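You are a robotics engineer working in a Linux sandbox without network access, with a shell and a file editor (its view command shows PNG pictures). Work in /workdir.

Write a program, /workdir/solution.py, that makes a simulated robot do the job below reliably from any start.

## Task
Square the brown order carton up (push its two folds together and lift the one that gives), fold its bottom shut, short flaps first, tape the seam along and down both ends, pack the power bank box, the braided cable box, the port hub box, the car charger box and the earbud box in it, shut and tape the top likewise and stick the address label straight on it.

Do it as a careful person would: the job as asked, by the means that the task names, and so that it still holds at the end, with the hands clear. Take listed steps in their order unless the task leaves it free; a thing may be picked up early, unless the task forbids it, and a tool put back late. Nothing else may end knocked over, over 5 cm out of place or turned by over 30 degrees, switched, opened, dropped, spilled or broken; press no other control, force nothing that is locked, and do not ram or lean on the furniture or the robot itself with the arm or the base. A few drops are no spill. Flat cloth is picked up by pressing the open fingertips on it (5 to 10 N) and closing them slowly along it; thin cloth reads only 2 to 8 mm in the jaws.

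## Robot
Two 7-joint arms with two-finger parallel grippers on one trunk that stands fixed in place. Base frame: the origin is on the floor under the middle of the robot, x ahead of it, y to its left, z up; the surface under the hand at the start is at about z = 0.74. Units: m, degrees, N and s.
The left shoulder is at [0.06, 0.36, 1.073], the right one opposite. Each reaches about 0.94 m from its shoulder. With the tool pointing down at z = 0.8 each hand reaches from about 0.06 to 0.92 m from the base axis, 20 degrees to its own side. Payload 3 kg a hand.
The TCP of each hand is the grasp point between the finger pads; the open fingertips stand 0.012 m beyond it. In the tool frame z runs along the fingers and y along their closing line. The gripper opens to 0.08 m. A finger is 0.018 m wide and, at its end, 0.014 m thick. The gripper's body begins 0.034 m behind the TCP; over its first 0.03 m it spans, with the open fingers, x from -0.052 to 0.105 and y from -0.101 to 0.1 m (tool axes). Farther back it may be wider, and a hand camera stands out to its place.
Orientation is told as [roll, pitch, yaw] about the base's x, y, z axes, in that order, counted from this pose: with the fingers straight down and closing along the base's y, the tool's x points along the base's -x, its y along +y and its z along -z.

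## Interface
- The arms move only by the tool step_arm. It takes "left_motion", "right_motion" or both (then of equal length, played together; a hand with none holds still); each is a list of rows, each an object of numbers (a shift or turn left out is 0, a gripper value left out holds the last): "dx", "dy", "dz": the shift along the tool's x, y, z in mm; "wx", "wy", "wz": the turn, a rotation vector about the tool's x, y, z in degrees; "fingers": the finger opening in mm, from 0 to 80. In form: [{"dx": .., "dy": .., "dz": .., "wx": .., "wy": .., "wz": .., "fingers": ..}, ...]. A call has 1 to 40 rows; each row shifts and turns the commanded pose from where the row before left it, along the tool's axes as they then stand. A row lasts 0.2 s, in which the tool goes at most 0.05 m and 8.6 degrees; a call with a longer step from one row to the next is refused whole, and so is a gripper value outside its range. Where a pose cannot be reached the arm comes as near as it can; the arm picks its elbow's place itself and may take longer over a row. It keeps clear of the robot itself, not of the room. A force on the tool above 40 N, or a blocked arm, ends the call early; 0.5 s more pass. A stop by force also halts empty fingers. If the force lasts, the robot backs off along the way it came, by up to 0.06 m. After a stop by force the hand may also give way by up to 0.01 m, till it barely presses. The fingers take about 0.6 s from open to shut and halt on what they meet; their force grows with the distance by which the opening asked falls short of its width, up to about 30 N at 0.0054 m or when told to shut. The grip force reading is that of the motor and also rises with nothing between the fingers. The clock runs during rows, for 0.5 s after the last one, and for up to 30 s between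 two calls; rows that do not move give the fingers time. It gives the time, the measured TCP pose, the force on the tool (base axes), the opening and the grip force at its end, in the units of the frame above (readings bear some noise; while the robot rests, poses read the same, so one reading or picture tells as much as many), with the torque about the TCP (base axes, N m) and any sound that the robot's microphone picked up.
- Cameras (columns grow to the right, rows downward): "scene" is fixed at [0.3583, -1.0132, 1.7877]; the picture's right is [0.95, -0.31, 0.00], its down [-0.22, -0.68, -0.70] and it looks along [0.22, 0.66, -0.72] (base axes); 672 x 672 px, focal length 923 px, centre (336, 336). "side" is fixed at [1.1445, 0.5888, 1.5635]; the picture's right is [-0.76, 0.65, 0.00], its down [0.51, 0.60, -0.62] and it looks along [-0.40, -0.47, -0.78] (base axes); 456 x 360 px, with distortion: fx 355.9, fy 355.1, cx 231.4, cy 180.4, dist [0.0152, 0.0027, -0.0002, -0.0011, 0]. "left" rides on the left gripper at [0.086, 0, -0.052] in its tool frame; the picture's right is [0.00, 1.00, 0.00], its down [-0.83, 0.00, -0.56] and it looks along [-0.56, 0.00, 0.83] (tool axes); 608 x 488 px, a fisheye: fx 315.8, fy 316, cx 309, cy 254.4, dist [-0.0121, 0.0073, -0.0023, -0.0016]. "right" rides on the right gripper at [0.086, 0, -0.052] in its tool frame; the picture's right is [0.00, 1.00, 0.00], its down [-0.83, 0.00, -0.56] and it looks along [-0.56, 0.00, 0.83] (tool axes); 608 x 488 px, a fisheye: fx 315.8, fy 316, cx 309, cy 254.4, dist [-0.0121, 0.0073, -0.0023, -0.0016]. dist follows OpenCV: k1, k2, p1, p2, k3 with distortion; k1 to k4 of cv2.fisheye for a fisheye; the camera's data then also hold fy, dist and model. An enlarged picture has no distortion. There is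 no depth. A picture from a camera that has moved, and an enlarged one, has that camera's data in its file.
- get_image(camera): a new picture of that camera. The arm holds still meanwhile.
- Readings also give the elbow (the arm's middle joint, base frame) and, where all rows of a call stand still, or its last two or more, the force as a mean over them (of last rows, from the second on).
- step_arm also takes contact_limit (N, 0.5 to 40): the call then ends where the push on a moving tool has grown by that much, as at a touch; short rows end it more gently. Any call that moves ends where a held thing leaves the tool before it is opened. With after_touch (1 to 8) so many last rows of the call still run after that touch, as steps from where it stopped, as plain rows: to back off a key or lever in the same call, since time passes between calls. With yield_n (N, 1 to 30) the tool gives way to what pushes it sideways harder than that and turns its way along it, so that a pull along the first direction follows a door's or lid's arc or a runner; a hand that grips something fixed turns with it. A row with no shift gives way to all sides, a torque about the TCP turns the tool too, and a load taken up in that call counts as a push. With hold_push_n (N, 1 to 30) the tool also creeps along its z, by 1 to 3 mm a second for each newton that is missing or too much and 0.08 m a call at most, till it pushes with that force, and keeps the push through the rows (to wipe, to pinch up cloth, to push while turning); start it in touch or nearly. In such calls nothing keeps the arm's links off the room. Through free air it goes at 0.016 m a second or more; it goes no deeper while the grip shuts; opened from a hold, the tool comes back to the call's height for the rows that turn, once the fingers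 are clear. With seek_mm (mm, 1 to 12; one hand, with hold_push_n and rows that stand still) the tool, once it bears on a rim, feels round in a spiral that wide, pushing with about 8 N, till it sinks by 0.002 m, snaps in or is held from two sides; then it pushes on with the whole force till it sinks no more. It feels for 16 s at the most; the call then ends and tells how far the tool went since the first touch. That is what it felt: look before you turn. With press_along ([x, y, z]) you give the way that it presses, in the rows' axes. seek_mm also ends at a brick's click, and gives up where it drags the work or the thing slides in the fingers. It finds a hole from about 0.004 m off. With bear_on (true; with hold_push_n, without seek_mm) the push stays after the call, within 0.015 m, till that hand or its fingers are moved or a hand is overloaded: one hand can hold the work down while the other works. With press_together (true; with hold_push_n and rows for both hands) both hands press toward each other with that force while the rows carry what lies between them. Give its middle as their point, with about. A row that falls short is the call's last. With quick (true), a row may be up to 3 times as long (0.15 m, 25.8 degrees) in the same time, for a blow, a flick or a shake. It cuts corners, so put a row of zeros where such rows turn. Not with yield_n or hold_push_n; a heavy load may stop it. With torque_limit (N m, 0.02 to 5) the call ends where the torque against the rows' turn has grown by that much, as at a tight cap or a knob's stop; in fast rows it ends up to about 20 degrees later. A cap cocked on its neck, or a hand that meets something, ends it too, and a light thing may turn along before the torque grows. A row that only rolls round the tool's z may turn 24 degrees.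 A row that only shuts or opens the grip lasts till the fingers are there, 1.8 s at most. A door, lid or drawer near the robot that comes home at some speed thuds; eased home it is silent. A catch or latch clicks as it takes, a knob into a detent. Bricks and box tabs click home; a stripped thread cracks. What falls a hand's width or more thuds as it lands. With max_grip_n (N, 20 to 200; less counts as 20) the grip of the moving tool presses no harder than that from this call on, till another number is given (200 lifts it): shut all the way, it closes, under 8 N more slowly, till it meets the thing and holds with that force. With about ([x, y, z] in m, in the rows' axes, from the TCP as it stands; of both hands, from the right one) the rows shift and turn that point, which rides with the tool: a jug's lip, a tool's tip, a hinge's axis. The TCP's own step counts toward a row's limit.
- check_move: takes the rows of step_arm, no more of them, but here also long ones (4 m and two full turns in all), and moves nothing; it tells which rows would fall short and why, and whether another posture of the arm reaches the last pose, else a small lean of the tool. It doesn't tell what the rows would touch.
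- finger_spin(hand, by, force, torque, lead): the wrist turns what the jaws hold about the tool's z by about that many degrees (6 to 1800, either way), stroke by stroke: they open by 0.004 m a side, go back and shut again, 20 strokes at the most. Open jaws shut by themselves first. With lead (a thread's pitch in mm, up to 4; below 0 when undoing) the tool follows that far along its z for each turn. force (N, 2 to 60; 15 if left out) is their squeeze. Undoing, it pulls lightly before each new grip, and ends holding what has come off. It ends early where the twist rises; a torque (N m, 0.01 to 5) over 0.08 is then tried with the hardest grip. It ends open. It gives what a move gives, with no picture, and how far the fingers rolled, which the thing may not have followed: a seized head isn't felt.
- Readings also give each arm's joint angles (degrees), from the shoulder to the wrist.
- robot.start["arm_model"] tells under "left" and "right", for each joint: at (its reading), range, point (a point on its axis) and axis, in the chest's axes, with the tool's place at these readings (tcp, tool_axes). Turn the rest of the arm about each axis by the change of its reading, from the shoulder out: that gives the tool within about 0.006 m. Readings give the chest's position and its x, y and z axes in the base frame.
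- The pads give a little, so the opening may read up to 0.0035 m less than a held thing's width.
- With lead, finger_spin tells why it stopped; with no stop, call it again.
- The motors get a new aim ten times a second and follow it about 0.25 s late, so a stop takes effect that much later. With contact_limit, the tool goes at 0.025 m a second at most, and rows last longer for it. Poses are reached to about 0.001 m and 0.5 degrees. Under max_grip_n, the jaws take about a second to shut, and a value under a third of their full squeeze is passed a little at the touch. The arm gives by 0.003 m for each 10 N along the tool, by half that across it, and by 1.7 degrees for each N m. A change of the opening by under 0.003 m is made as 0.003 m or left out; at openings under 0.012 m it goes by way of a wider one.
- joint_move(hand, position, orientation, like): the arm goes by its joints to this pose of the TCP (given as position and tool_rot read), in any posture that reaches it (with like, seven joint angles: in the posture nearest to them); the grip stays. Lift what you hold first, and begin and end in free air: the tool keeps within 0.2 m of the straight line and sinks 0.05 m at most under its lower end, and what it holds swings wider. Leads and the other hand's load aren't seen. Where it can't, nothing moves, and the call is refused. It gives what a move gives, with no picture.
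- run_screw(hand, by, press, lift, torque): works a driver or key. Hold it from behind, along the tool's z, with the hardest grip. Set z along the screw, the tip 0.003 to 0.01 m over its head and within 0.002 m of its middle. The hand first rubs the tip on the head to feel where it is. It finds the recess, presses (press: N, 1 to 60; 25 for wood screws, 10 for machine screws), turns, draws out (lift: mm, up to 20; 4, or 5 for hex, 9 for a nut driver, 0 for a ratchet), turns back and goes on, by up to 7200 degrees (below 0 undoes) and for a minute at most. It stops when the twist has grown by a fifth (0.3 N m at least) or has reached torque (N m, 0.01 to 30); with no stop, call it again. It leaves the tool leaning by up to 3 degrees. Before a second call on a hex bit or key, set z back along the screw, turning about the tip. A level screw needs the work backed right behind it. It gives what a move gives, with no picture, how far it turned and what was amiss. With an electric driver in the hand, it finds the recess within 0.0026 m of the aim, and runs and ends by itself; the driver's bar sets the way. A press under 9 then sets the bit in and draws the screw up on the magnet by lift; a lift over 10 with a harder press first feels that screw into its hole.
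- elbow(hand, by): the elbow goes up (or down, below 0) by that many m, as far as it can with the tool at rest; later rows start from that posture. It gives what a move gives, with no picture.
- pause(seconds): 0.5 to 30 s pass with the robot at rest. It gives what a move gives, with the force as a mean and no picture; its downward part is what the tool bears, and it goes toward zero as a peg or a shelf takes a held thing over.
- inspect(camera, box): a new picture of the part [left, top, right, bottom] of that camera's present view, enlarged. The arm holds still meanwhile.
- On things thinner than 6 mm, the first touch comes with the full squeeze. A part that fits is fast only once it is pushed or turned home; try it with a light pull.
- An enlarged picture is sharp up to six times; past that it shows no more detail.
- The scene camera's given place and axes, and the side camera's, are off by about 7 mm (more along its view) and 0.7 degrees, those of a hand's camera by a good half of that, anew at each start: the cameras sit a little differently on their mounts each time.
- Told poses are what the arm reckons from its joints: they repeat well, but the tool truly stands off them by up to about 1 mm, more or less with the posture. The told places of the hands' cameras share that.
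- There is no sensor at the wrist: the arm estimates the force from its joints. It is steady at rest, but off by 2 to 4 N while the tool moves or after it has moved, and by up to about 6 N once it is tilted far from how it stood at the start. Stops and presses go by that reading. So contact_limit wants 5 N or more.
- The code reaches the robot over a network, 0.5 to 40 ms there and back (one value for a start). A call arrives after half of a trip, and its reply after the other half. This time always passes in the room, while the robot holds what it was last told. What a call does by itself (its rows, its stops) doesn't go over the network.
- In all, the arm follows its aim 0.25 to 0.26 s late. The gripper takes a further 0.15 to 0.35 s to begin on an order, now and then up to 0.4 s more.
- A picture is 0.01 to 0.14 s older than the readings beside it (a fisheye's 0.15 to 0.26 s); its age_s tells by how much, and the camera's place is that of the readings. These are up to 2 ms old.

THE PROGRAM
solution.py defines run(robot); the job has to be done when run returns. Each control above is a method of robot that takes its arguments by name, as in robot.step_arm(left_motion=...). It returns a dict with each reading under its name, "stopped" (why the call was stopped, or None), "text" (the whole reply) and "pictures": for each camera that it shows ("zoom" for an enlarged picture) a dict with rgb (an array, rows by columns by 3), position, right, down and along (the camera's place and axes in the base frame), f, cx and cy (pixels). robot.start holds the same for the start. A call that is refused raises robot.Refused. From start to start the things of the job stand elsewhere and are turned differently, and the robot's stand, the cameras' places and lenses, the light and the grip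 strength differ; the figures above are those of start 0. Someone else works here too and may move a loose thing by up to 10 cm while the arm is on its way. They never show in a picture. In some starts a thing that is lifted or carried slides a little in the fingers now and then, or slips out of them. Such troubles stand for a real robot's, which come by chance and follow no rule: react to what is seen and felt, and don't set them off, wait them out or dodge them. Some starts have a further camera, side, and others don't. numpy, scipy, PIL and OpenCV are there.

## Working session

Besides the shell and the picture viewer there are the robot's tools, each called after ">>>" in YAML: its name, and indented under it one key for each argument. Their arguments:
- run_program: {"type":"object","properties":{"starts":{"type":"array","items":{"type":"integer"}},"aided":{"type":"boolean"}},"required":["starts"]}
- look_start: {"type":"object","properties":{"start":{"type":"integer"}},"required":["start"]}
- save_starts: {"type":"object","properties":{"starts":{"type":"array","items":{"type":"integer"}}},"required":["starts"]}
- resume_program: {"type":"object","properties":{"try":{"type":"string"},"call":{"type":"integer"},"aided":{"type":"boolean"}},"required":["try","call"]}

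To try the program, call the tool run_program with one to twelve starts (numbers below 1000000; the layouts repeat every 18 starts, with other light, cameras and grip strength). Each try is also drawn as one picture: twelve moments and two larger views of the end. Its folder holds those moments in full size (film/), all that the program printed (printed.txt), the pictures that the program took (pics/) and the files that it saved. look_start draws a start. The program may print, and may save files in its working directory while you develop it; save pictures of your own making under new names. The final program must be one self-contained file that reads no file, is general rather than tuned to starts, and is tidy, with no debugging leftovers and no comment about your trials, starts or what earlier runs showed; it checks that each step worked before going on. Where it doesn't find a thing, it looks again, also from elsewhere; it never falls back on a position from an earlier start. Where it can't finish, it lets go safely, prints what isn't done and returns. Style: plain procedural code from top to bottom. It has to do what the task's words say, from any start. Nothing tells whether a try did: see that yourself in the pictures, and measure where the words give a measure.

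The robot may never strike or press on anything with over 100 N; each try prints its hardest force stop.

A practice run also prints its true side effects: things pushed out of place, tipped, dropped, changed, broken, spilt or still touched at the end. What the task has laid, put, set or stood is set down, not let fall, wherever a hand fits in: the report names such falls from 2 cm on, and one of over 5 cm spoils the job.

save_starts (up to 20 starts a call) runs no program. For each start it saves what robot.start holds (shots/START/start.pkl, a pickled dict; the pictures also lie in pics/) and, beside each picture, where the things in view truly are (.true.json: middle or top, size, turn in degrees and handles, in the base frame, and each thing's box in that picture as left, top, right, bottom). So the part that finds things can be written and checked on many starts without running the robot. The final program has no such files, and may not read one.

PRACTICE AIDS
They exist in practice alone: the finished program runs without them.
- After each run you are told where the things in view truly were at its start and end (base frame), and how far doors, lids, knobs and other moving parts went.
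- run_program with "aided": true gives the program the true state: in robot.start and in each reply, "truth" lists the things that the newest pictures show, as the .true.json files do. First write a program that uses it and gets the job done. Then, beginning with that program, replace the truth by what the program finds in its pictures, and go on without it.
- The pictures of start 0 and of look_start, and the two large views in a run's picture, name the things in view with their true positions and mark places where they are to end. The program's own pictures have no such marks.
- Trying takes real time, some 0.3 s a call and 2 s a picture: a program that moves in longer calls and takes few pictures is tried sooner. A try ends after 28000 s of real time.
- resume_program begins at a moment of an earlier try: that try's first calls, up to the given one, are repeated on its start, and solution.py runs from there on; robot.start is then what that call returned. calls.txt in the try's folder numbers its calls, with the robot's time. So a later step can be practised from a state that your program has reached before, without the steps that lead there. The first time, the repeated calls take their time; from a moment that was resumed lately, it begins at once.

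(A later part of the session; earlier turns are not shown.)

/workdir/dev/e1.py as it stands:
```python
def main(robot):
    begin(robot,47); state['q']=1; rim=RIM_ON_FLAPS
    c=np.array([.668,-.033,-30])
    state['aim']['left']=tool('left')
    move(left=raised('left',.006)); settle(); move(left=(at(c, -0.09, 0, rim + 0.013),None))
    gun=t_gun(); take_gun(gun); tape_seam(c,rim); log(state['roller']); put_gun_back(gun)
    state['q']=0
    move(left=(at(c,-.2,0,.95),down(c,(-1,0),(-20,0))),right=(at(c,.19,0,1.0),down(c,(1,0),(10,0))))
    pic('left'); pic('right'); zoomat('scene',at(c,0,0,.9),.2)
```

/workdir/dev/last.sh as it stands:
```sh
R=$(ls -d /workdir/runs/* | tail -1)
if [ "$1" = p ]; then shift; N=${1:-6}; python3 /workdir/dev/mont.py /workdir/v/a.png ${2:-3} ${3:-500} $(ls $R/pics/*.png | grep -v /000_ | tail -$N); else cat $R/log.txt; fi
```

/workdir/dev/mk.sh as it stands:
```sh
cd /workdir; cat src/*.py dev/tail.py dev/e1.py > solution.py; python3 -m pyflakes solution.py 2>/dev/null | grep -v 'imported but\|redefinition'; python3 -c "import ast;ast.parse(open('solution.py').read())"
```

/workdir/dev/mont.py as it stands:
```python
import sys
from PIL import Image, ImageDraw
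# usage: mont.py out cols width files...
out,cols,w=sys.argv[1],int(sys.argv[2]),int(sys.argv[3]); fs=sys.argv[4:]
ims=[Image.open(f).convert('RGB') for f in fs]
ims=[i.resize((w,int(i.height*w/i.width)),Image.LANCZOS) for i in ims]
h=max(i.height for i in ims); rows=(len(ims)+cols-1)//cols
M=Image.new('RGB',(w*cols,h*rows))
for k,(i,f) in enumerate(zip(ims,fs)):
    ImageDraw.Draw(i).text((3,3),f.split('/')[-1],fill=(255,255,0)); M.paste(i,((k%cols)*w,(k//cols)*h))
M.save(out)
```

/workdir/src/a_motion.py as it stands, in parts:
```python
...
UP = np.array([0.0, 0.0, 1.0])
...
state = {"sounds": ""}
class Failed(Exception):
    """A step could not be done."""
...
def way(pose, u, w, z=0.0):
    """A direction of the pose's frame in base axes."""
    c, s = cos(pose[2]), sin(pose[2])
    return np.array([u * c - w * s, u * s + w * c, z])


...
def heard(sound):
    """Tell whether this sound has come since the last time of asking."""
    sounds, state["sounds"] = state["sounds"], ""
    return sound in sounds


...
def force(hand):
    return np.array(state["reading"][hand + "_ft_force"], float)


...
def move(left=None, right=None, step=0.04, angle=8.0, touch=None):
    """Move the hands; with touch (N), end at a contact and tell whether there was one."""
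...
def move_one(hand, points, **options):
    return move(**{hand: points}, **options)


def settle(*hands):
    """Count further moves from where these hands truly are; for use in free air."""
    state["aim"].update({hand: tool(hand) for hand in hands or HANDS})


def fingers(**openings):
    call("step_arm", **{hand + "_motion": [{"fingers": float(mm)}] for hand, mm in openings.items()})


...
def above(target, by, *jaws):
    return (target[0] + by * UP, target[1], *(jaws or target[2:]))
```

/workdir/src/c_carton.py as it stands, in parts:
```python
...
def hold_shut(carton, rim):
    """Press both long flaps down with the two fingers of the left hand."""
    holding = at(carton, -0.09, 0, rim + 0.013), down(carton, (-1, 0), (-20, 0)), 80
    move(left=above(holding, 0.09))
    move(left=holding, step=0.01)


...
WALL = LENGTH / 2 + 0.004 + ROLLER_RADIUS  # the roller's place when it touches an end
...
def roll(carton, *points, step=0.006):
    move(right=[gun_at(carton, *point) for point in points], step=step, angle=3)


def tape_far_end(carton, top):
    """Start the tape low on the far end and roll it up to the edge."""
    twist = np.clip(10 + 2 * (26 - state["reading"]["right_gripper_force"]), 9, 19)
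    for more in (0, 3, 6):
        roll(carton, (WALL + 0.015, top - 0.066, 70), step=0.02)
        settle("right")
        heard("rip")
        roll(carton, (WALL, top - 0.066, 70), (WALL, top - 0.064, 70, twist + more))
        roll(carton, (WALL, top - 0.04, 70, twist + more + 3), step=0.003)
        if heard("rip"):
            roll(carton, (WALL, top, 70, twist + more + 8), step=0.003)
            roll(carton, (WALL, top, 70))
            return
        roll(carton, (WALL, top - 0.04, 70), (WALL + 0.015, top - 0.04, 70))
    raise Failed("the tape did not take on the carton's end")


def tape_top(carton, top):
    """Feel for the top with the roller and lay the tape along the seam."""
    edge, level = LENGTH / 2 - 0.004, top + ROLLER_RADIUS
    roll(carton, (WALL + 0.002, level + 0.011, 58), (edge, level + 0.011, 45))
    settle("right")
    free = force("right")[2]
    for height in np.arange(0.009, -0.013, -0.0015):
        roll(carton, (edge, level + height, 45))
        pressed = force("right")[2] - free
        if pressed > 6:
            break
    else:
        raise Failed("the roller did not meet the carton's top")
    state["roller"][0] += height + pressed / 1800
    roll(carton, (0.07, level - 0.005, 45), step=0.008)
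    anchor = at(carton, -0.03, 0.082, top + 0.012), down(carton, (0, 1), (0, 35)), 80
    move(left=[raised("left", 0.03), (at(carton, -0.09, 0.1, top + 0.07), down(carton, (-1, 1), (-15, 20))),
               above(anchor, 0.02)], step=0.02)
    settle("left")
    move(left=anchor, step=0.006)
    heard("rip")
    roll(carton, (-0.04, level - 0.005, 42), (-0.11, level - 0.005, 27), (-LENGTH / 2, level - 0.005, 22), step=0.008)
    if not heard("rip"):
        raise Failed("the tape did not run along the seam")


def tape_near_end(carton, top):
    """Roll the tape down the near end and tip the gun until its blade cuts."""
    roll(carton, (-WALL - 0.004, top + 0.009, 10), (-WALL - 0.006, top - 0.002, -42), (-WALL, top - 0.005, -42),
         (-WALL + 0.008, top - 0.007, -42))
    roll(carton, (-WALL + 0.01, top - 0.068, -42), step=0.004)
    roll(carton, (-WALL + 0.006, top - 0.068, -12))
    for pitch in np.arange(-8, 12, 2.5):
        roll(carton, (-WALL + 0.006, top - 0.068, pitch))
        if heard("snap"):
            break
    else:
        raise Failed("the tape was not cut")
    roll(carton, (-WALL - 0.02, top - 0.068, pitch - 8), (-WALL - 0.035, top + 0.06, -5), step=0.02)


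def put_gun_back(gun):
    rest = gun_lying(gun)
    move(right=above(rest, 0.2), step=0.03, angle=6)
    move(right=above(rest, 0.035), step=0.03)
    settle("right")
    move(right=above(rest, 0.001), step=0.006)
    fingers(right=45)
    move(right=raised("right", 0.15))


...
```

>>> resume_program:
  try: "046_start11"
  call: 47
  aided: true

```text
start 11: the program crashed; ended at 167 s after 4 calls; force stops 0; side effects: order carton back bottom is still touched; order carton front bottom is still touched; picture: runs/059_start11/film.png
truly, at the start (base frame, m): brown order carton middle [0.73, 0.09, 0.742], turned -90.0 degrees; power bank box middle [0.825, 0.285, 0.758], turned 1.0 degrees; brown order carton inside top [0.685, 0.09, 0.833], turned -90.0 degrees; braided cable box middle [0.83, 0.372, 0.753], turned -1.0 degrees; port hub box middle [0.81, -0.28, 0.754], turned 1.0 degrees; car charger box middle [0.68, 0.372, 0.758], turned -2.0 degrees; earbud box middle [0.685, 0.285, 0.759], turned 2.0 degrees; address label middle [0.815, -0.405, 0.815], turned -90.0 degrees; brown order carton left bottom flap middle [0.638, 0.13, 0.749], turned to 0.0 degrees (shut 90.0, open 0.0); brown order carton back bottom flap middle [0.634, -0.09, 0.752], turned to 0.0 degrees (shut 90.0, open 0.0); brown order carton right bottom flap middle [0.638, -0.13, 0.745], turned to -0.0 degrees (shut 90.0, open 0.0); brown order carton front bottom flap middle [0.634, 0.09, 0.742], turned to 0.0 degrees (shut 90.0, open 0.0); brown order carton back wall middle [0.73, -0.09, 0.752], turned to 178.0 degrees (shut 90.0, open 0.0); brown order carton left wall middle [0.73, 0.13, 0.749], turned to 2.0 degrees (shut 90.0, open 0.0); brown order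 carton back top flap middle [0.826, -0.09, 0.752], turned to 0.0 degrees (shut 90.0, open 0.0); red tape gun middle [0.646, -0.416, 0.769], turned 92.0 degrees
truly, at the end (base frame, m): brown order carton middle [0.622, -0.112, 0.881], turned -30.0 degrees; power bank box middle [0.825, 0.285, 0.758], turned 1.0 degrees; brown order carton inside top [0.668, -0.033, 0.926], turned -30.0 degrees; braided cable box middle [0.83, 0.372, 0.753], turned -1.0 degrees; port hub box middle [0.81, -0.28, 0.754], turned 1.0 degrees; car charger box middle [0.68, 0.372, 0.758], turned -2.0 degrees; earbud box middle [0.685, 0.285, 0.759], turned 2.0 degrees; address label middle [0.815, -0.405, 0.815], turned -90.0 degrees; brown order carton left bottom flap middle [0.595, 0.008, 0.928], turned to 89.7 degrees (shut 90.0, open 0.0); brown order carton left wall middle [0.557, 0.032, 0.881], turned to 88.4 degrees (shut 90.0, open 0.0); brown order carton front bottom flap middle [0.645, -0.073, 0.932], turned to 90.0 degrees (shut 90.0, open 0.0); brown order carton back bottom flap middle [0.696, 0.004, 0.932], turned to 90.0 degrees (shut 90.0, open 0.0); brown order carton back wall middle [0.719, 0.044, 0.881], turned to 91.6 degrees (shut 90.0, open 0.0); brown order carton left top flap middle [0.557, 0.032, 0.789], turned to 0.0 degrees (shut 90.0, open 0.0); brown order carton right bottom flap middle [0.746, -0.077, 0.928], turned to 89.7 degrees (shut 90.0, open 0.0); brown order carton front top flap middle [0.622, -0.112, 0.785], turned to 0.6 degrees (shut 90.0, open 0.0)
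truly, parts that move: brown order carton left bottom flap turns from 90 (shut) to 0 (open) degrees: 0 at the start, 0 to 101.3 on the way, 89.7 at the end; brown order carton back bottom flap turns from 90 (shut) to 0 (open) degrees: 0 at the start, -39.3 to 90 on the way, 90 at the end; brown order carton right bottom flap turns from 90 (shut) to 0 (open) degrees: -0 at the start, -0 to 98.8 on the way, 89.7 at the end; brown order carton front bottom flap turns from 90 (shut) to 0 (open) degrees: 0 at the start, -38.3 to 90.3 on the way, 90 at the end; brown order carton back wall turns from 90 (shut) to 0 (open) degrees: 178 at the start, 91.1 to 178 on the way, 91.6 at the end; brown order carton left wall turns from 90 (shut) to 0 (open) degrees: 2 at the start, 2 to 88.9 on the way, 88.4 at the end; brown order carton back top flap turns from 90 (shut) to 0 (open) degrees: 0 at the start, 0 to 5.4 on the way, 1.2 at the end; brown order carton right wall turns from 90 (shut) to 0 (open) degrees: 88.9 at the start, 87.9 to 88.9 on the way, 88.4 at the end
Traceback (most recent call last):
  File "solution.py", line 528, in run
    try: main(robot)
         ~~~~^^^^^^^
  File "solution.py", line 535, in main
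    gun=t_gun(); take_gun(gun); tape_seam(c,rim); log(state['roller']); put_gun_back(gun)
  File "solution.py", line 518, in t_gun
    move(right=(np.array([.64,-.42,1.0]),down((0,0,0),(0,-1)),45)); pic('right'); t=truth()['red tape gun']; return shifted([*t['centre'][:2],t['yaw']],-.0442,-.0172)
                                                                                    ~~~~~~~^^^^^^^^^^^^^^^^
KeyError: 'red tape gun'
```

```bash
cd /workdir; sh dev/last.sh | sed 's/[bflr][BTW]=[-0-9]* //g' ; sh dev/last.sh p 4 4 450
```

```text
#48 main:534 t165 L(2,1,7)w80 [0.59  0.011 0.954] q[13, 17, 20, 122, -17, 22, 16] I=[0.668, -0.033, 0.926] y-30.0
#49 main:534 t166 L(-1,1,15)w78 [0.59  0.011 0.948] q[13, 17, 19, 122, -17, 20, 16] I=[0.668, -0.033, 0.926] y-30.0
#50 t_gun:518 t167 L(-0,1,15)w78 R(-1,-0,-0)w45 [ 0.64 -0.42  1.  ] q[2, 10, -8, 116, 1, 53, -97] I=[0.668, -0.033, 0.926] y-30.0
```

View /workdir/v/a.png

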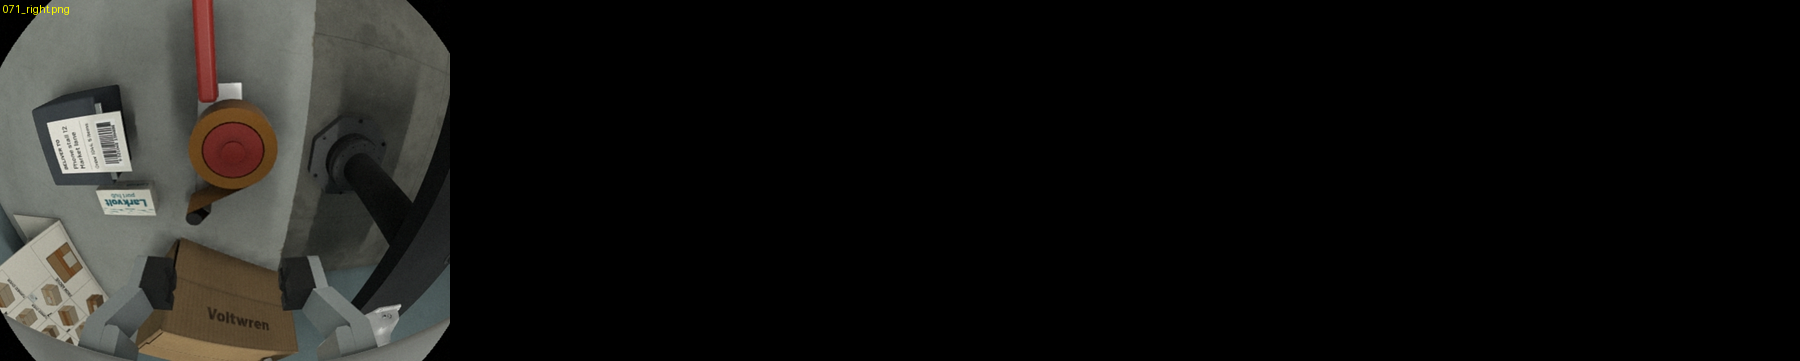

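```bash
cd /workdir; sed -i "s/pic('right'); t=truth()\['red tape gun'\];/t=dict(centre=[.646,-.416],yaw=92);/" dev/tail.py; sh dev/mk.sh
```

```text
(no output)
```

>>> resume_program:
  try: "046_start11"
  call: 47
  aided: true

```text
start 11: the program ran to its end; ended at 244 s after 38 calls; force stops 0; side effects: order carton back bottom is still touched; order gun is still touched; picture: runs/060_start11/film.png
truly, at the start (base frame, m): brown order carton middle [0.73, 0.09, 0.742], turned -90.0 degrees; power bank box middle [0.825, 0.285, 0.758], turned 1.0 degrees; brown order carton inside top [0.685, 0.09, 0.833], turned -90.0 degrees; braided cable box middle [0.83, 0.372, 0.753], turned -1.0 degrees; port hub box middle [0.81, -0.28, 0.754], turned 1.0 degrees; car charger box middle [0.68, 0.372, 0.758], turned -2.0 degrees; earbud box middle [0.685, 0.285, 0.759], turned 2.0 degrees; address label middle [0.815, -0.405, 0.815], turned -90.0 degrees; brown order carton left bottom flap middle [0.638, 0.13, 0.749], turned to 0.0 degrees (shut 90.0, open 0.0); brown order carton back bottom flap middle [0.634, -0.09, 0.752], turned to 0.0 degrees (shut 90.0, open 0.0); brown order carton right bottom flap middle [0.638, -0.13, 0.745], turned to -0.0 degrees (shut 90.0, open 0.0); brown order carton front bottom flap middle [0.634, 0.09, 0.742], turned to 0.0 degrees (shut 90.0, open 0.0); brown order carton back wall middle [0.73, -0.09, 0.752], turned to 178.0 degrees (shut 90.0, open 0.0); brown order carton left wall middle [0.73, 0.13, 0.749], turned to 2.0 degrees (shut 90.0, open 0.0); brown order carton back top flap middle [0.826, -0.09, 0.752], turned to 0.0 degrees (shut 90.0, open 0.0); red tape gun middle [0.646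, -0.416, 0.769], turned 92.0 degrees
truly, at the end (base frame, m): brown order carton middle [0.655, -0.116, 0.881], turned -22.0 degrees; power bank box middle [0.825, 0.285, 0.758], turned 1.0 degrees; brown order carton inside top [0.689, -0.031, 0.926], turned -22.0 degrees; braided cable box middle [0.83, 0.372, 0.753], turned -1.0 degrees; port hub box middle [0.81, -0.28, 0.754], turned 1.0 degrees; car charger box middle [0.68, 0.372, 0.758], turned -2.0 degrees; earbud box middle [0.685, 0.285, 0.759], turned 2.0 degrees; address label middle [0.815, -0.405, 0.815], turned -90.0 degrees; brown order carton back bottom flap middle [0.711, 0.01, 0.932], turned to 90.0 degrees (shut 90.0, open 0.0); red tape gun middle [0.523, 0.052, 1.014], turned -26.0 degrees; brown order carton back wall middle [0.728, 0.053, 0.881], turned to 91.6 degrees (shut 90.0, open 0.0); brown order carton left bottom flap middle [0.611, -0.001, 0.928], turned to 89.9 degrees (shut 90.0, open 0.0); brown order carton front bottom flap middle [0.672, -0.073, 0.932], turned to 90.1 degrees (shut 90.0, open 0.0); brown order carton left wall middle [0.569, 0.018, 0.881], turned to 88.4 degrees (shut 90.0, open 0.0); brown order carton right bottom flap middle [0.772, -0.063, 0.928], turned to 89.9 degrees (shut 90.0, open 0.0); brown order carton back top flap middle [0.728, 0.053, 0.785], turned to -0.6 degrees (shut 90.0, open 0.0)
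truly, parts that move: brown order carton left bottom flap turns from 90 (shut) to 0 (open) degrees: 0 at the start, 0 to 90 on the way, 89.9 at the end; brown order carton back bottom flap turns from 90 (shut) to 0 (open) degrees: 0 at the start, 0 to 90.3 on the way, 90 at the end; brown order carton right bottom flap turns from 90 (shut) to 0 (open) degrees: -0 at the start, -0 to 90 on the way, 89.9 at the end; brown order carton front bottom flap turns from 90 (shut) to 0 (open) degrees: 0 at the start, 0 to 90.3 on the way, 90.1 at the end; brown order carton back wall turns from 90 (shut) to 0 (open) degrees: 178 at the start, 91.6 to 178 on the way, 91.6 at the end; brown order carton left wall turns from 90 (shut) to 0 (open) degrees: 2 at the start, 2 to 88.4 on the way, 88.4 at the end; brown order carton back top flap turns from 90 (shut) to 0 (open) degrees: 0 at the start, -0.6 to 1.2 on the way, -0.6 at the end; brown order carton left top flap turns from 90 (shut) to 0 (open) degrees: 0 at the start, 0 to 0 on the way, 0 at the end
```

```bash
cd /workdir; sh dev/last.sh | sed 's/[bflr][BTW]=[-0-9]* //g' ; sh dev/last.sh p 4 4 450
```

```text
#48 main:534 t165 L(2,1,7)w80 [0.59  0.011 0.954] q[13, 17, 20, 122, -17, 22, 16] I=[0.668, -0.033, 0.926] y-30.0
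#49 main:534 t166 L(-1,1,16)w78 [0.59  0.011 0.948] q[13, 17, 19, 122, -17, 20, 16] I=[0.668, -0.033, 0.926] y-30.0
#50 t_gun:518 t167 L(0,0,14)w78 R(-0,-1,0)w45 [ 0.64 -0.42  1.  ] q[2, 10, -8, 116, 1, 53, -97] I=[0.668, -0.033, 0.926] y-30.0
#51 take_gun:366 t169 L(-0,1,15)w78 R(-2,-0,0)w45 [ 0.665 -0.46   0.901] q[5, 23, -12, 115, -15, 40, -86] I=[0.668, -0.033, 0.926] y-30.0
#52 take_gun:367 t170 L(1,0,14)w78 R(-4,2,3)w45 [ 0.664 -0.46   0.782] q[5, 37, -13, 113, -14, 27, -84] I=[0.668, -0.033, 0.926] y-30.0
#53 take_gun:368 t172 L(-0,1,15)w78 R(-3,2,3)w22 [ 0.664 -0.46   0.782] q[5, 37, -12, 113, -14, 28, -84] I=[0.668, -0.033, 0.926] y-30.0
#54 take_gun:370 t175 L(-1,1,15)w78 R(0,-0,-4)w22 [ 0.664 -0.46   0.981] q[5, 16, -12, 112, -14, 50, -89] I=[0.668, -0.033, 0.926] y-30.0
#55 tape_seam:454 t183 L(-1,1,16)w79 R(-3,-3,-4)w22 [ 0.85  -0.198  1.128] q[-2, 39, 2, 78, 103, 73, 54] I=[0.668, -0.033, 0.926] y-30.0
#56 tape_seam:454 t185 L(-0,1,15)w79 R(-3,-0,-4)w22 [ 0.883 -0.179  1.126] q[-2, 43, 8, 76, 119, 64, 62] I=[0.668, -0.033, 0.926] y-30.0
#57 roll:380 t186 L(-0,1,15)w79 R(-2,-1,-5)w22 [ 0.906 -0.191  1.012] q[-2, 56, 8, 69, 121, 64, 70] I=[0.668, -0.033, 0.926] y-30.0
#58 roll:380 t188 L(-1,2,15)w79 R(3,-3,-3)w24 [ 0.896 -0.186  1.014] q[-3, 52, 10, 74, 122, 61, 76] I=[0.668, -0.033, 0.926] y-30.0
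#59 roll:380 t190 L(-3,2,15)w79 R(3,-3,-4)w25 [ 0.896 -0.186  1.036] q[-3, 50, 10, 75, 122, 59, 80] I=[0.668, -0.033, 0.926] y-30.0 ['heard: rip']
#60 roll:380 t194 L(0,1,14)w79 R(-2,-1,-6)w22 [ 0.895 -0.184  1.077] q[-3, 45, 11, 76, 121, 55, 89] I=[0.668, -0.033, 0.926] y-30.0 ['heard: rip, rip, rip']
#61 roll:380 t196 L(1,2,14)w79 R(-1,-1,2)w23 [ 0.894 -0.184  1.079] q[-3, 47, 10, 74, 120, 60, 75] I=[0.668, -0.033, 0.926] y-30.0
#62 roll:380 t200 L(0,1,14)w79 R(-2,-0,-4)w22 [ 0.814 -0.139  1.14 ] q[-1, 31, 10, 93, 122, 67, 47] I=[0.668, -0.033, 0.926] y-30.0
#63 roll:380 t201 L(0,1,14)w79 R(-2,-2,-5)w22 [ 0.815 -0.138  1.138] q[-1, 31, 10, 93, 122, 67, 46] I=[0.668, -0.033, 0.926] y-30.0
#64 roll:380 t202 L(-0,1,14)w79 R(-2,-2,-4)w22 [ 0.815 -0.138  1.136] q[-1, 31, 10, 93, 122, 67, 46] I=[0.668, -0.033, 0.926] y-30.0
#65 roll:380 t202 L(0,1,14)w79 R(-2,-1,-4)w22 [ 0.815 -0.138  1.134] q[-1, 31, 10, 93, 122, 67, 46] I=[0.668, -0.033, 0.926] y-30.0
#66 roll:380 t203 L(-0,1,14)w79 R(-2,-1,-4)w22 [ 0.814 -0.138  1.134] q[-1, 31, 10, 94, 122, 67, 46] I=[0.668, -0.033, 0.926] y-30.0
#67 roll:380 t204 L(0,1,14)w79 R(-2,-1,-2)w22 [ 0.815 -0.138  1.133] q[-1, 32, 10, 93, 122, 67, 46] I=[0.668, -0.033, 0.926] y-30.0
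#68 roll:380 t204 L(0,1,14)w79 R(-1,-2,2)w22 [ 0.815 -0.138  1.133] q[-1, 32, 10, 93, 122, 67, 46] I=[0.668, -0.033, 0.926] y-30.0
#69 roll:380 t206 L(1,0,13)w79 R(-2,-3,5)w22 [ 0.767 -0.11   1.132] q[-1, 25, 12, 104, 126, 67, 41] I=[0.668, -0.033, 0.926] y-30.0 ['heard: rip']
#70 tape_top:416 t210 L(-1,2,1)w80 [0.683 0.053 0.963] q[-16, 47, 47, 84, 1, 65, -99] I=[0.668, -0.033, 0.926] y-30.0
#71 tape_top:419 t211 L(0,3,6)w80 [0.683 0.053 0.949] q[-17, 48, 47, 85, 1, 63, -99] I=[0.668, -0.033, 0.926] y-30.0
#72 roll:380 t219 L(-1,3,7)w80 R(-2,-1,3)w22 [0.528 0.03  1.136] q[8, 0, 23, 138, 144, 69, 4] I=[0.668, -0.033, 0.926] y-30.0 ['heard: rip, rip, rip, rip, rip']
#73 roll:380 t227 L(2,2,6)w79 R(-3,-2,-3)w22 [0.373 0.12  0.998] q[18, 7, 31, 145, 151, 65, -71] I=[0.673, -0.033, 0.926] y-28.0 ['heard: rip']
#74 roll:380 t229 L(2,3,7)w79 R(-5,-1,-4)w22 [0.382 0.115 0.99 ] q[17, 9, 30, 144, 149, 66, -73] I=[0.673, -0.033, 0.926] y-28.0
#75 roll:380 t232 L(2,2,6)w79 R(-4,1,-4)w22 [0.383 0.114 0.928] q[18, 21, 27, 142, 147, 71, -80] I=[0.675, -0.032, 0.926] y-27.0
#76 roll:380 t236 L(1,3,7)w79 R(-3,-1,-4)w22 [0.428 0.087 1.012] q[10, 10, 29, 144, 146, 73, -43] I=[0.679, -0.031, 0.926] y-25.0
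#77 roll:380 t238 L(1,4,6)w79 R(-2,-1,-4)w22 [0.438 0.081 1.019] q[9, 10, 29, 144, 146, 74, -38] I=[0.679, -0.031, 0.926] y-25.0
#78 roll:380 t238 L(0,3,7)w79 R(-3,-1,-4)w22 [0.444 0.078 1.024] q[9, 9, 29, 144, 146, 74, -35] I=[0.679, -0.031, 0.926] y-25.0
#79 roll:380 t240 L(0,4,7)w79 R(-2,-1,-6)w22 [0.449 0.075 1.029] q[8, 9, 29, 143, 146, 74, -32] I=[0.679, -0.031, 0.926] y-25.0
#80 roll:380 t240 L(0,4,7)w79 R(-1,-3,-3)w22 [0.456 0.071 1.033] q[8, 8, 29, 143, 146, 74, -29] I=[0.679, -0.031, 0.926] y-25.0
#81 roll:380 t241 L(1,4,7)w79 R(-4,1,-3)w22 [0.462 0.068 1.038] q[7, 8, 29, 143, 145, 75, -26] I=[0.679, -0.031, 0.926] y-25.0
#82 roll:380 t242 L(3,2,6)w79 R(-6,1,-2)w22 [0.467 0.065 1.042] q[7, 8, 29, 143, 146, 75, -23] I=[0.681, -0.031, 0.926] y-24.0
#83 roll:380 t243 L(3,2,6)w79 R(-7,-0,-1)w22 [0.474 0.061 1.046] q[6, 8, 28, 142, 145, 75, -20] I=[0.685, -0.031, 0.926] y-23.0
#84 roll:380 t244 L(3,2,6)w79 R(-6,0,-0)w22 [0.481 0.057 1.049] q[6, 8, 28, 142, 145, 75, -17] I=[0.689, -0.031, 0.926] y-22.0
FAILED the tape was not cut
```

View /workdir/v/a.png

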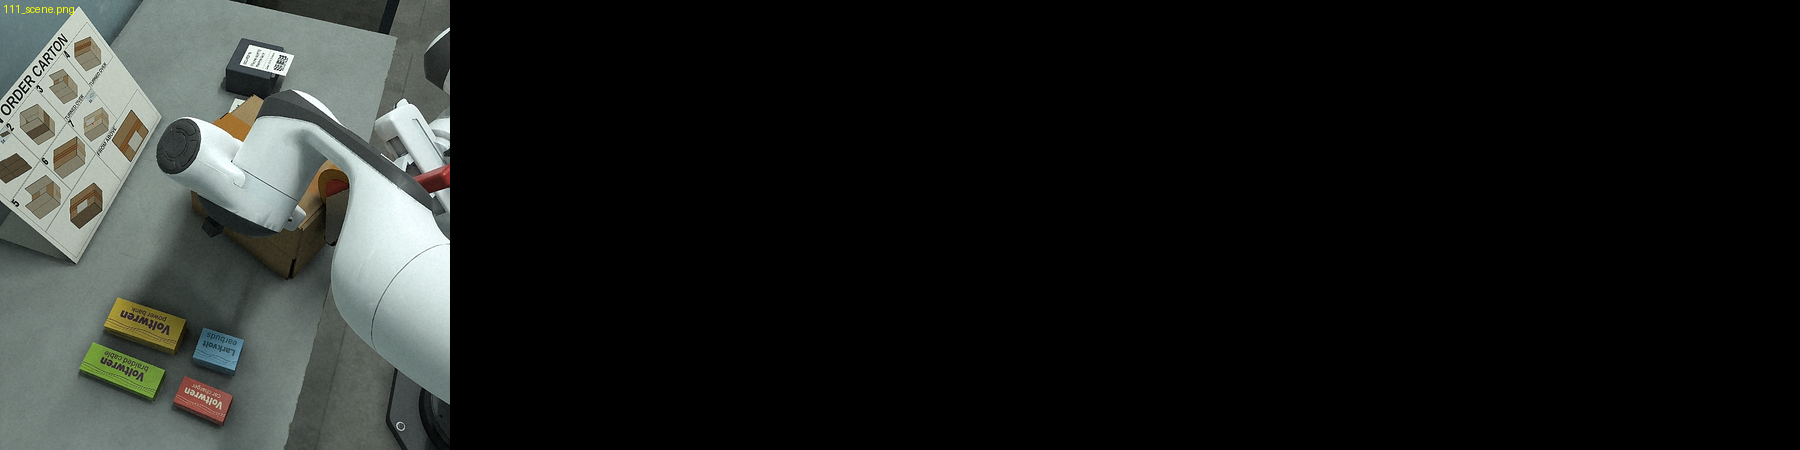

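```bash
cd /workdir; python3 - <<'E'
s=open('src/a_motion.py').read()
s=s.replace('''def fingers(**openings):''','''def press(hand, direction, newtons, limit):
    """From free air, creep along direction until the hand pushes this hard; tell how far off the touch was."""
    settle(hand)
    free, gone, pushing = force(hand), 0.0, 0.0
    while pushing < newtons:
        if gone > limit:
            raise Failed("the %s hand met nothing where it should press" % hand)
        step = np.clip((newtons - pushing) / 3300, 0.001, 0.003)
        move_one(hand, (state["aim"][hand][0] + step * direction, None))
        gone, pushing = gone + step, (free - force(hand)) @ direction
    return gone - pushing / 1800


def fingers(**openings):''')
open('src/a_motion.py','w').write(s)
s=open('src/c_carton.py').read()
a=s.index("    settle(\"right\")\n    free = force"); b=s.index("    roll(carton, (0.07, level - 0.005, 45)")
s=s[:a]+'''    state["roller"][0] += 0.011 - press("right", -UP, 7, 0.025)
'''+s[b:]
s=s.replace('''above(anchor, 0.02)], step=0.02)
    settle("left")
    move(left=anchor, step=0.006)
''','''above(anchor, 0.02), above(anchor, 0.007)], step=0.02)
    press("left", -UP, 17, 0.025)
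''')
a=s.index("    roll(carton, (-WALL - 0.004, top + 0.009, 10)"); b=s.index("        if heard(\"snap\")")
s=s[:a]+'''    roll(carton, (-WALL - 0.004, top + 0.009, 10), (-WALL - 0.006, top - 0.002, -42), (-WALL - 0.006, top - 0.007, -42))
    wall = -WALL - 0.006 + press("right", way(carton, 1, 0), 6, 0.025)
    heard("rip")
    roll(carton, (wall + 0.007, top - 0.015, -42), (wall + 0.009, top - 0.066, -42), step=0.004)
    if not heard("rip"):
        raise Failed("the tape did not run down the carton's end")
    roll(carton, (wall + 0.006, top - 0.066, -12))
    for pitch in np.arange(-8, 12, 2.5):
        roll(carton, (wall + 0.006, top - 0.066, pitch))
'''+s[b:]
s=s.replace("roll(carton, (-WALL - 0.02, top - 0.068, pitch - 8), (-WALL - 0.035, top + 0.06, -5), step=0.02)","roll(carton, (wall - 0.02, top - 0.066, pitch - 8), (wall - 0.035, top + 0.06, -5), step=0.02)")
s=s.replace('''    move(left=holding, step=0.01)
''','''    move(left=above(holding, 0.012), step=0.01)
    press("left", -UP, 9, 0.025)
''')
open('src/c_carton.py','w').write(s)
E
sh dev/mk.sh
```

```text
(no output)
```

>>> resume_program:
  try: "046_start11"
  call: 47
  aided: true

```text
start 11: the program ran to its end; ended at 252 s after 52 calls; force stops 0; side effects: order carton back bottom is still touched; order gun is still touched; picture: runs/061_start11/film.png
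truly, at the start (base frame, m): brown order carton middle [0.73, 0.09, 0.742], turned -90.0 degrees; power bank box middle [0.825, 0.285, 0.758], turned 1.0 degrees; brown order carton inside top [0.685, 0.09, 0.833], turned -90.0 degrees; braided cable box middle [0.83, 0.372, 0.753], turned -1.0 degrees; port hub box middle [0.81, -0.28, 0.754], turned 1.0 degrees; car charger box middle [0.68, 0.372, 0.758], turned -2.0 degrees; earbud box middle [0.685, 0.285, 0.759], turned 2.0 degrees; address label middle [0.815, -0.405, 0.815], turned -90.0 degrees; brown order carton left bottom flap middle [0.638, 0.13, 0.749], turned to 0.0 degrees (shut 90.0, open 0.0); brown order carton back bottom flap middle [0.634, -0.09, 0.752], turned to 0.0 degrees (shut 90.0, open 0.0); brown order carton right bottom flap middle [0.638, -0.13, 0.745], turned to -0.0 degrees (shut 90.0, open 0.0); brown order carton front bottom flap middle [0.634, 0.09, 0.742], turned to 0.0 degrees (shut 90.0, open 0.0); brown order carton back wall middle [0.73, -0.09, 0.752], turned to 178.0 degrees (shut 90.0, open 0.0); brown order carton left wall middle [0.73, 0.13, 0.749], turned to 2.0 degrees (shut 90.0, open 0.0); brown order carton back top flap middle [0.826, -0.09, 0.752], turned to 0.0 degrees (shut 90.0, open 0.0); red tape gun middle [0.646, -0.416, 0.769], turned 92.0 degrees
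truly, at the end (base frame, m): brown order carton middle [0.627, -0.114, 0.881], turned -30.0 degrees; power bank box middle [0.825, 0.285, 0.758], turned 1.0 degrees; brown order carton inside top [0.672, -0.034, 0.926], turned -30.0 degrees; braided cable box middle [0.83, 0.372, 0.753], turned -1.0 degrees; port hub box middle [0.81, -0.28, 0.754], turned 1.0 degrees; car charger box middle [0.68, 0.372, 0.758], turned -2.0 degrees; earbud box middle [0.685, 0.285, 0.759], turned 2.0 degrees; address label middle [0.815, -0.405, 0.815], turned -90.0 degrees; brown order carton back bottom flap middle [0.699, 0.004, 0.932], turned to 90.1 degrees (shut 90.0, open 0.0); red tape gun middle [0.518, 0.052, 1.018], turned -28.0 degrees; brown order carton back wall middle [0.721, 0.044, 0.881], turned to 91.5 degrees (shut 90.0, open 0.0); brown order carton left bottom flap middle [0.598, 0.007, 0.928], turned to 89.9 degrees (shut 90.0, open 0.0); brown order carton front bottom flap middle [0.649, -0.074, 0.932], turned to 90.1 degrees (shut 90.0, open 0.0); brown order carton left wall middle [0.559, 0.03, 0.881], turned to 88.5 degrees (shut 90.0, open 0.0); brown order carton right bottom flap middle [0.749, -0.076, 0.928], turned to 89.9 degrees (shut 90.0, open 0.0); brown order carton back top flap middle [0.721, 0.043, 0.785], turned to 1.6 degrees (shut 90.0, open 0.0)
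truly, parts that move: brown order carton left bottom flap turns from 90 (shut) to 0 (open) degrees: 0 at the start, 0 to 90 on the way, 89.9 at the end; brown order carton back bottom flap turns from 90 (shut) to 0 (open) degrees: 0 at the start, 0 to 90.3 on the way, 90.1 at the end; brown order carton right bottom flap turns from 90 (shut) to 0 (open) degrees: -0 at the start, -0 to 90 on the way, 89.9 at the end; brown order carton front bottom flap turns from 90 (shut) to 0 (open) degrees: 0 at the start, 0 to 90.3 on the way, 90.1 at the end; brown order carton back wall turns from 90 (shut) to 0 (open) degrees: 178 at the start, 91.5 to 178 on the way, 91.5 at the end; brown order carton left wall turns from 90 (shut) to 0 (open) degrees: 2 at the start, 2 to 88.5 on the way, 88.5 at the end; brown order carton back top flap turns from 90 (shut) to 0 (open) degrees: 0 at the start, 0 to 1.6 on the way, 1.6 at the end; brown order carton left top flap turns from 90 (shut) to 0 (open) degrees: 0 at the start, 0 to 0 on the way, 0 at the end
```

```bash
cd /workdir; sh dev/last.sh | sed 's/[bflr][BTW]=[-0-9]* //g; s/q\[[^]]*\]//' | tail -n +14; sh dev/last.sh p 4 4 450
```

```text
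#61 roll:394 t195 L(-1,2,14)w79 R(-2,1,-4)w22 [ 0.894 -0.183  1.076]  I=[0.668, -0.033, 0.926] y-30.0
#62 roll:394 t200 L(-0,2,14)w79 R(-2,-1,-4)w22 [ 0.815 -0.138  1.139]  I=[0.668, -0.033, 0.926] y-30.0
#63 press:174 t200 L(-1,2,14)w79 R(-2,-1,-4)w22 [ 0.815 -0.139  1.138]  I=[0.668, -0.033, 0.926] y-30.0
#64 press:174 t201 L(-1,2,14)w79 R(-2,-1,-4)w22 [ 0.815 -0.138  1.135]  I=[0.668, -0.033, 0.926] y-30.0
#65 press:174 t202 L(-1,2,14)w79 R(-2,-2,-5)w22 [ 0.814 -0.138  1.133]  I=[0.668, -0.033, 0.926] y-30.0
#66 press:174 t203 L(-1,2,14)w79 R(-2,-0,-5)w22 [ 0.814 -0.138  1.13 ]  I=[0.668, -0.033, 0.926] y-30.0
#67 press:174 t203 L(-1,2,14)w79 R(-3,-0,-6)w22 [ 0.814 -0.138  1.128]  I=[0.668, -0.033, 0.926] y-30.0
#68 press:174 t204 L(-0,2,14)w79 R(-2,-1,-0)w22 [ 0.815 -0.138  1.128]  I=[0.668, -0.033, 0.926] y-30.0
#69 press:174 t205 L(-0,2,14)w79 R(-2,-2,2)w22 [ 0.815 -0.138  1.128]  I=[0.668, -0.033, 0.926] y-30.0
#70 press:174 t205 L(-0,2,14)w79 R(-1,-2,3)w22 [ 0.815 -0.139  1.127]  I=[0.668, -0.033, 0.926] y-30.0
#71 roll:394 t208 L(0,1,13)w79 R(-1,-2,5)w22 [ 0.766 -0.11   1.128]  I=[0.668, -0.033, 0.926] y-30.0 ['heard: rip']
#72 tape_top:421 t211 L(0,3,1)w80 [0.683 0.054 0.95 ]  I=[0.668, -0.033, 0.926] y-30.0
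#73 press:174 t212 L(-1,4,4)w79 [0.683 0.054 0.949]  I=[0.668, -0.033, 0.926] y-30.0
#74 press:174 t213 L(-3,4,11)w79 [0.683 0.054 0.949]  I=[0.668, -0.033, 0.926] y-30.0
#75 press:174 t213 L(-4,5,15)w79 [0.683 0.054 0.949]  I=[0.668, -0.033, 0.926] y-30.0
#76 press:174 t214 L(-4,5,17)w79 [0.683 0.054 0.949]  I=[0.668, -0.033, 0.926] y-30.0
#77 press:174 t215 L(-5,5,19)w79 [0.683 0.054 0.949]  I=[0.668, -0.033, 0.926] y-30.0
#78 roll:394 t222 L(-4,5,18)w79 R(0,-2,5)w22 [0.526 0.028 1.132]  I=[0.668, -0.033, 0.926] y-30.0 ['heard: rip, rip, rip, rip, rip']
#79 roll:394 t231 L(-4,5,19)w79 R(-3,-0,-4)w22 [0.373 0.118 0.995]  I=[0.669, -0.033, 0.926] y-30.0 ['heard: rip']
#80 roll:394 t232 L(-4,5,19)w79 R(-2,-2,-4)w22 [0.372 0.118 0.99 ]  I=[0.669, -0.033, 0.926] y-30.0
#81 press:174 t232 L(-4,5,20)w79 R(-0,0,-4)w22 [0.374 0.117 0.99 ]  I=[0.669, -0.033, 0.926] y-30.0
#82 press:174 t233 L(-3,5,18)w79 R(0,-1,-4)w22 [0.375 0.115 0.99 ]  I=[0.669, -0.033, 0.926] y-30.0
#83 press:174 t234 L(-3,5,19)w79 R(-1,-1,-4)w22 [0.378 0.114 0.99 ]  I=[0.669, -0.033, 0.926] y-30.0
#84 press:174 t234 L(-3,5,19)w79 R(-1,-1,-4)w22 [0.379 0.114 0.99 ]  I=[0.669, -0.033, 0.926] y-30.0
#85 press:174 t235 L(-3,5,19)w79 R(-1,-1,-4)w22 [0.381 0.112 0.99 ]  I=[0.669, -0.033, 0.926] y-30.0
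#86 press:174 t236 L(-3,4,18)w79 R(-3,-1,-4)w22 [0.381 0.112 0.99 ]  I=[0.669, -0.033, 0.926] y-30.0
#87 press:174 t237 L(-2,4,18)w79 R(-6,1,-4)w22 [0.382 0.112 0.99 ]  I=[0.669, -0.033, 0.926] y-30.0
#88 press:174 t237 L(-1,4,18)w79 R(-8,2,-4)w22 [0.382 0.111 0.99 ]  I=[0.67, -0.033, 0.926] y-30.0
#89 roll:394 t241 L(3,1,17)w79 R(-9,4,-2)w23 [0.387 0.108 0.932]  I=[0.672, -0.034, 0.926] y-30.0 ['heard: rip']
#90 roll:394 t245 L(2,2,17)w79 R(-3,-2,-5)w24 [0.435 0.081 1.012]  I=[0.672, -0.034, 0.926] y-30.0
#91 roll:394 t246 L(2,2,18)w79 R(-2,-1,-5)w24 [0.443 0.075 1.02 ]  I=[0.672, -0.034, 0.926] y-30.0
#92 roll:394 t247 L(2,2,17)w79 R(-3,-1,-4)w24 [0.45  0.072 1.025]  I=[0.672, -0.034, 0.926] y-30.0
#93 roll:394 t248 L(2,3,18)w79 R(-4,0,-4)w24 [0.455 0.069 1.029]  I=[0.672, -0.034, 0.926] y-30.0
#94 roll:394 t249 L(3,2,17)w79 R(-8,1,-2)w24 [0.46  0.067 1.034]  I=[0.672, -0.034, 0.926] y-30.0
#95 roll:394 t250 L(3,2,17)w79 R(-11,2,-1)w24 [0.465 0.064 1.038]  I=[0.672, -0.034, 0.926] y-30.0
#96 roll:394 t251 L(4,2,17)w79 R(-11,4,3)w24 [0.47  0.062 1.043]  I=[0.672, -0.034, 0.926] y-30.0
#97 roll:394 t252 L(4,1,17)w79 R(-13,5,7)w24 [0.476 0.06  1.047]  I=[0.672, -0.034, 0.926] y-30.0
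#98 roll:394 t252 L(4,1,17)w79 R(-14,5,9)w24 [0.483 0.056 1.052]  I=[0.672, -0.034, 0.926] y-30.0
FAILED the tape was not cut
```

View /workdir/v/a.png

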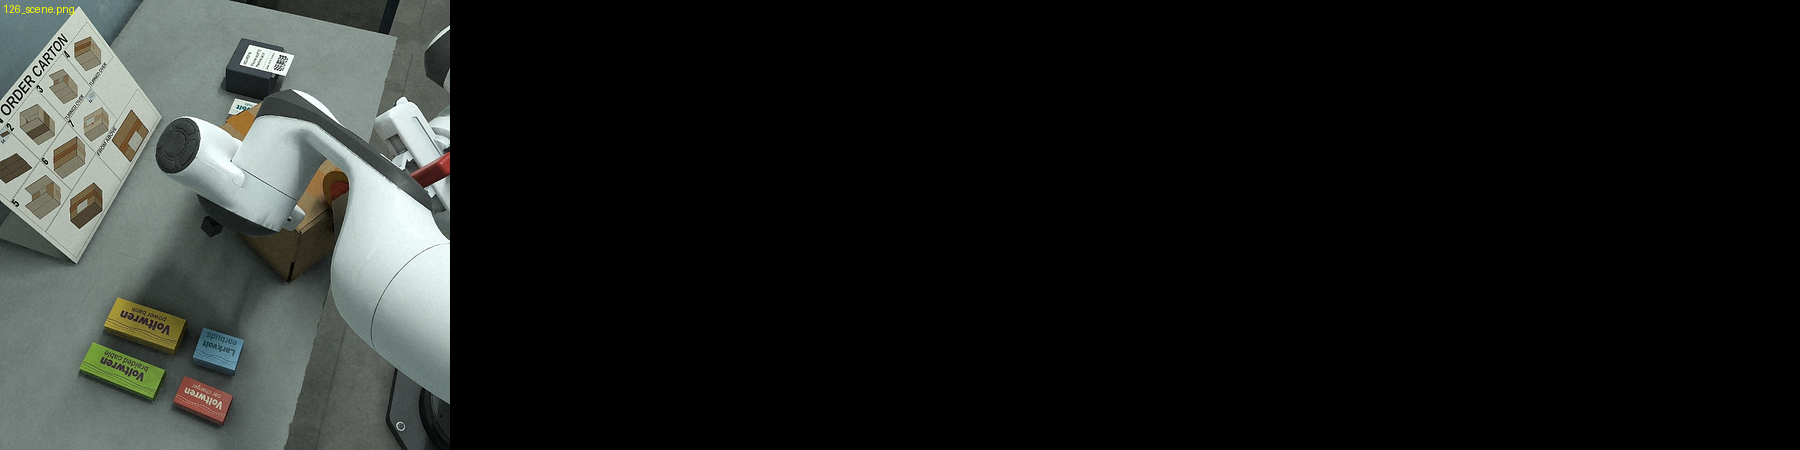

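```bash
cd /workdir; python3 - <<'E'
s=open('src/c_carton.py').read()
a=s.index("    roll(carton, (-WALL - 0.004, top + 0.009, 10)"); b=s.index("def put_gun_back")
s=s[:a]+'''    roll(carton, (-WALL - 0.004, top + 0.009, 10), (-WALL - 0.005, top - 0.002, -48), (-WALL - 0.005, top - 0.006, -48))
    wall, low = -WALL - 0.005 + press("right", way(carton, 1, 0), 6, 0.025), top - 0.052
    heard("rip")
    roll(carton, (wall + 0.006, top - 0.012, -48), (wall + 0.008, low, -48), step=0.003)
    if not heard("rip"):
        raise Failed("the tape did not run down the carton's end")
    roll(carton, (wall + 0.006, low, -12))
    for count, pitch in enumerate(np.arange(-8, 15, 2.5)):
        roll(carton, (wall + 0.007 + 0.001 * count, low, pitch))
        if heard("snap"):
            break
    else:
        raise Failed("the tape was not cut")
    roll(carton, (wall - 0.02, low, pitch - 8), (wall - 0.035, top + 0.06, -5), step=0.02)


'''+s[b:]
open('src/c_carton.py','w').write(s)
E
sh dev/mk.sh
```

```text
(no output)
```

>>> resume_program:
  try: "046_start11"
  call: 47
  aided: true

```text
start 11: the program ran to its end; ended at 255 s after 52 calls; force stops 0; side effects: order carton back bottom is still touched; order gun is still touched; picture: runs/062_start11/film.png
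truly, at the start (base frame, m): brown order carton middle [0.73, 0.09, 0.742], turned -90.0 degrees; power bank box middle [0.825, 0.285, 0.758], turned 1.0 degrees; brown order carton inside top [0.685, 0.09, 0.833], turned -90.0 degrees; braided cable box middle [0.83, 0.372, 0.753], turned -1.0 degrees; port hub box middle [0.81, -0.28, 0.754], turned 1.0 degrees; car charger box middle [0.68, 0.372, 0.758], turned -2.0 degrees; earbud box middle [0.685, 0.285, 0.759], turned 2.0 degrees; address label middle [0.815, -0.405, 0.815], turned -90.0 degrees; brown order carton left bottom flap middle [0.638, 0.13, 0.749], turned to 0.0 degrees (shut 90.0, open 0.0); brown order carton back bottom flap middle [0.634, -0.09, 0.752], turned to 0.0 degrees (shut 90.0, open 0.0); brown order carton right bottom flap middle [0.638, -0.13, 0.745], turned to -0.0 degrees (shut 90.0, open 0.0); brown order carton front bottom flap middle [0.634, 0.09, 0.742], turned to 0.0 degrees (shut 90.0, open 0.0); brown order carton back wall middle [0.73, -0.09, 0.752], turned to 178.0 degrees (shut 90.0, open 0.0); brown order carton left wall middle [0.73, 0.13, 0.749], turned to 2.0 degrees (shut 90.0, open 0.0); brown order carton back top flap middle [0.826, -0.09, 0.752], turned to 0.0 degrees (shut 90.0, open 0.0); red tape gun middle [0.646, -0.416, 0.769], turned 92.0 degrees
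truly, at the end (base frame, m): brown order carton middle [0.627, -0.113, 0.881], turned -30.0 degrees; power bank box middle [0.825, 0.285, 0.758], turned 1.0 degrees; brown order carton inside top [0.672, -0.034, 0.926], turned -30.0 degrees; braided cable box middle [0.83, 0.372, 0.753], turned -1.0 degrees; port hub box middle [0.81, -0.28, 0.754], turned 1.0 degrees; car charger box middle [0.68, 0.372, 0.758], turned -2.0 degrees; earbud box middle [0.685, 0.285, 0.759], turned 2.0 degrees; address label middle [0.815, -0.405, 0.815], turned -90.0 degrees; brown order carton back bottom flap middle [0.699, 0.004, 0.932], turned to 90.1 degrees (shut 90.0, open 0.0); brown order carton back wall middle [0.722, 0.044, 0.881], turned to 91.5 degrees (shut 90.0, open 0.0); red tape gun middle [0.537, 0.042, 1.031], turned -24.0 degrees; brown order carton left bottom flap middle [0.599, 0.007, 0.928], turned to 89.9 degrees (shut 90.0, open 0.0); brown order carton front bottom flap middle [0.65, -0.074, 0.932], turned to 90.1 degrees (shut 90.0, open 0.0); brown order carton left wall middle [0.56, 0.031, 0.881], turned to 88.5 degrees (shut 90.0, open 0.0); brown order carton right bottom flap middle [0.75, -0.076, 0.928], turned to 89.9 degrees (shut 90.0, open 0.0); brown order carton back top flap middle [0.721, 0.043, 0.785], turned to 1.9 degrees (shut 90.0, open 0.0)
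truly, parts that move: brown order carton left bottom flap turns from 90 (shut) to 0 (open) degrees: 0 at the start, 0 to 90 on the way, 89.9 at the end; brown order carton back bottom flap turns from 90 (shut) to 0 (open) degrees: 0 at the start, 0 to 90.2 on the way, 90.1 at the end; brown order carton right bottom flap turns from 90 (shut) to 0 (open) degrees: -0 at the start, -0 to 90 on the way, 89.9 at the end; brown order carton front bottom flap turns from 90 (shut) to 0 (open) degrees: 0 at the start, 0 to 90.3 on the way, 90.1 at the end; brown order carton back wall turns from 90 (shut) to 0 (open) degrees: 178 at the start, 91.5 to 178 on the way, 91.5 at the end; brown order carton left wall turns from 90 (shut) to 0 (open) degrees: 2 at the start, 2 to 88.5 on the way, 88.5 at the end; brown order carton back top flap turns from 90 (shut) to 0 (open) degrees: 0 at the start, 0 to 1.9 on the way, 1.9 at the end; brown order carton left top flap turns from 90 (shut) to 0 (open) degrees: 0 at the start, 0 to 0 on the way, 0 at the end
```

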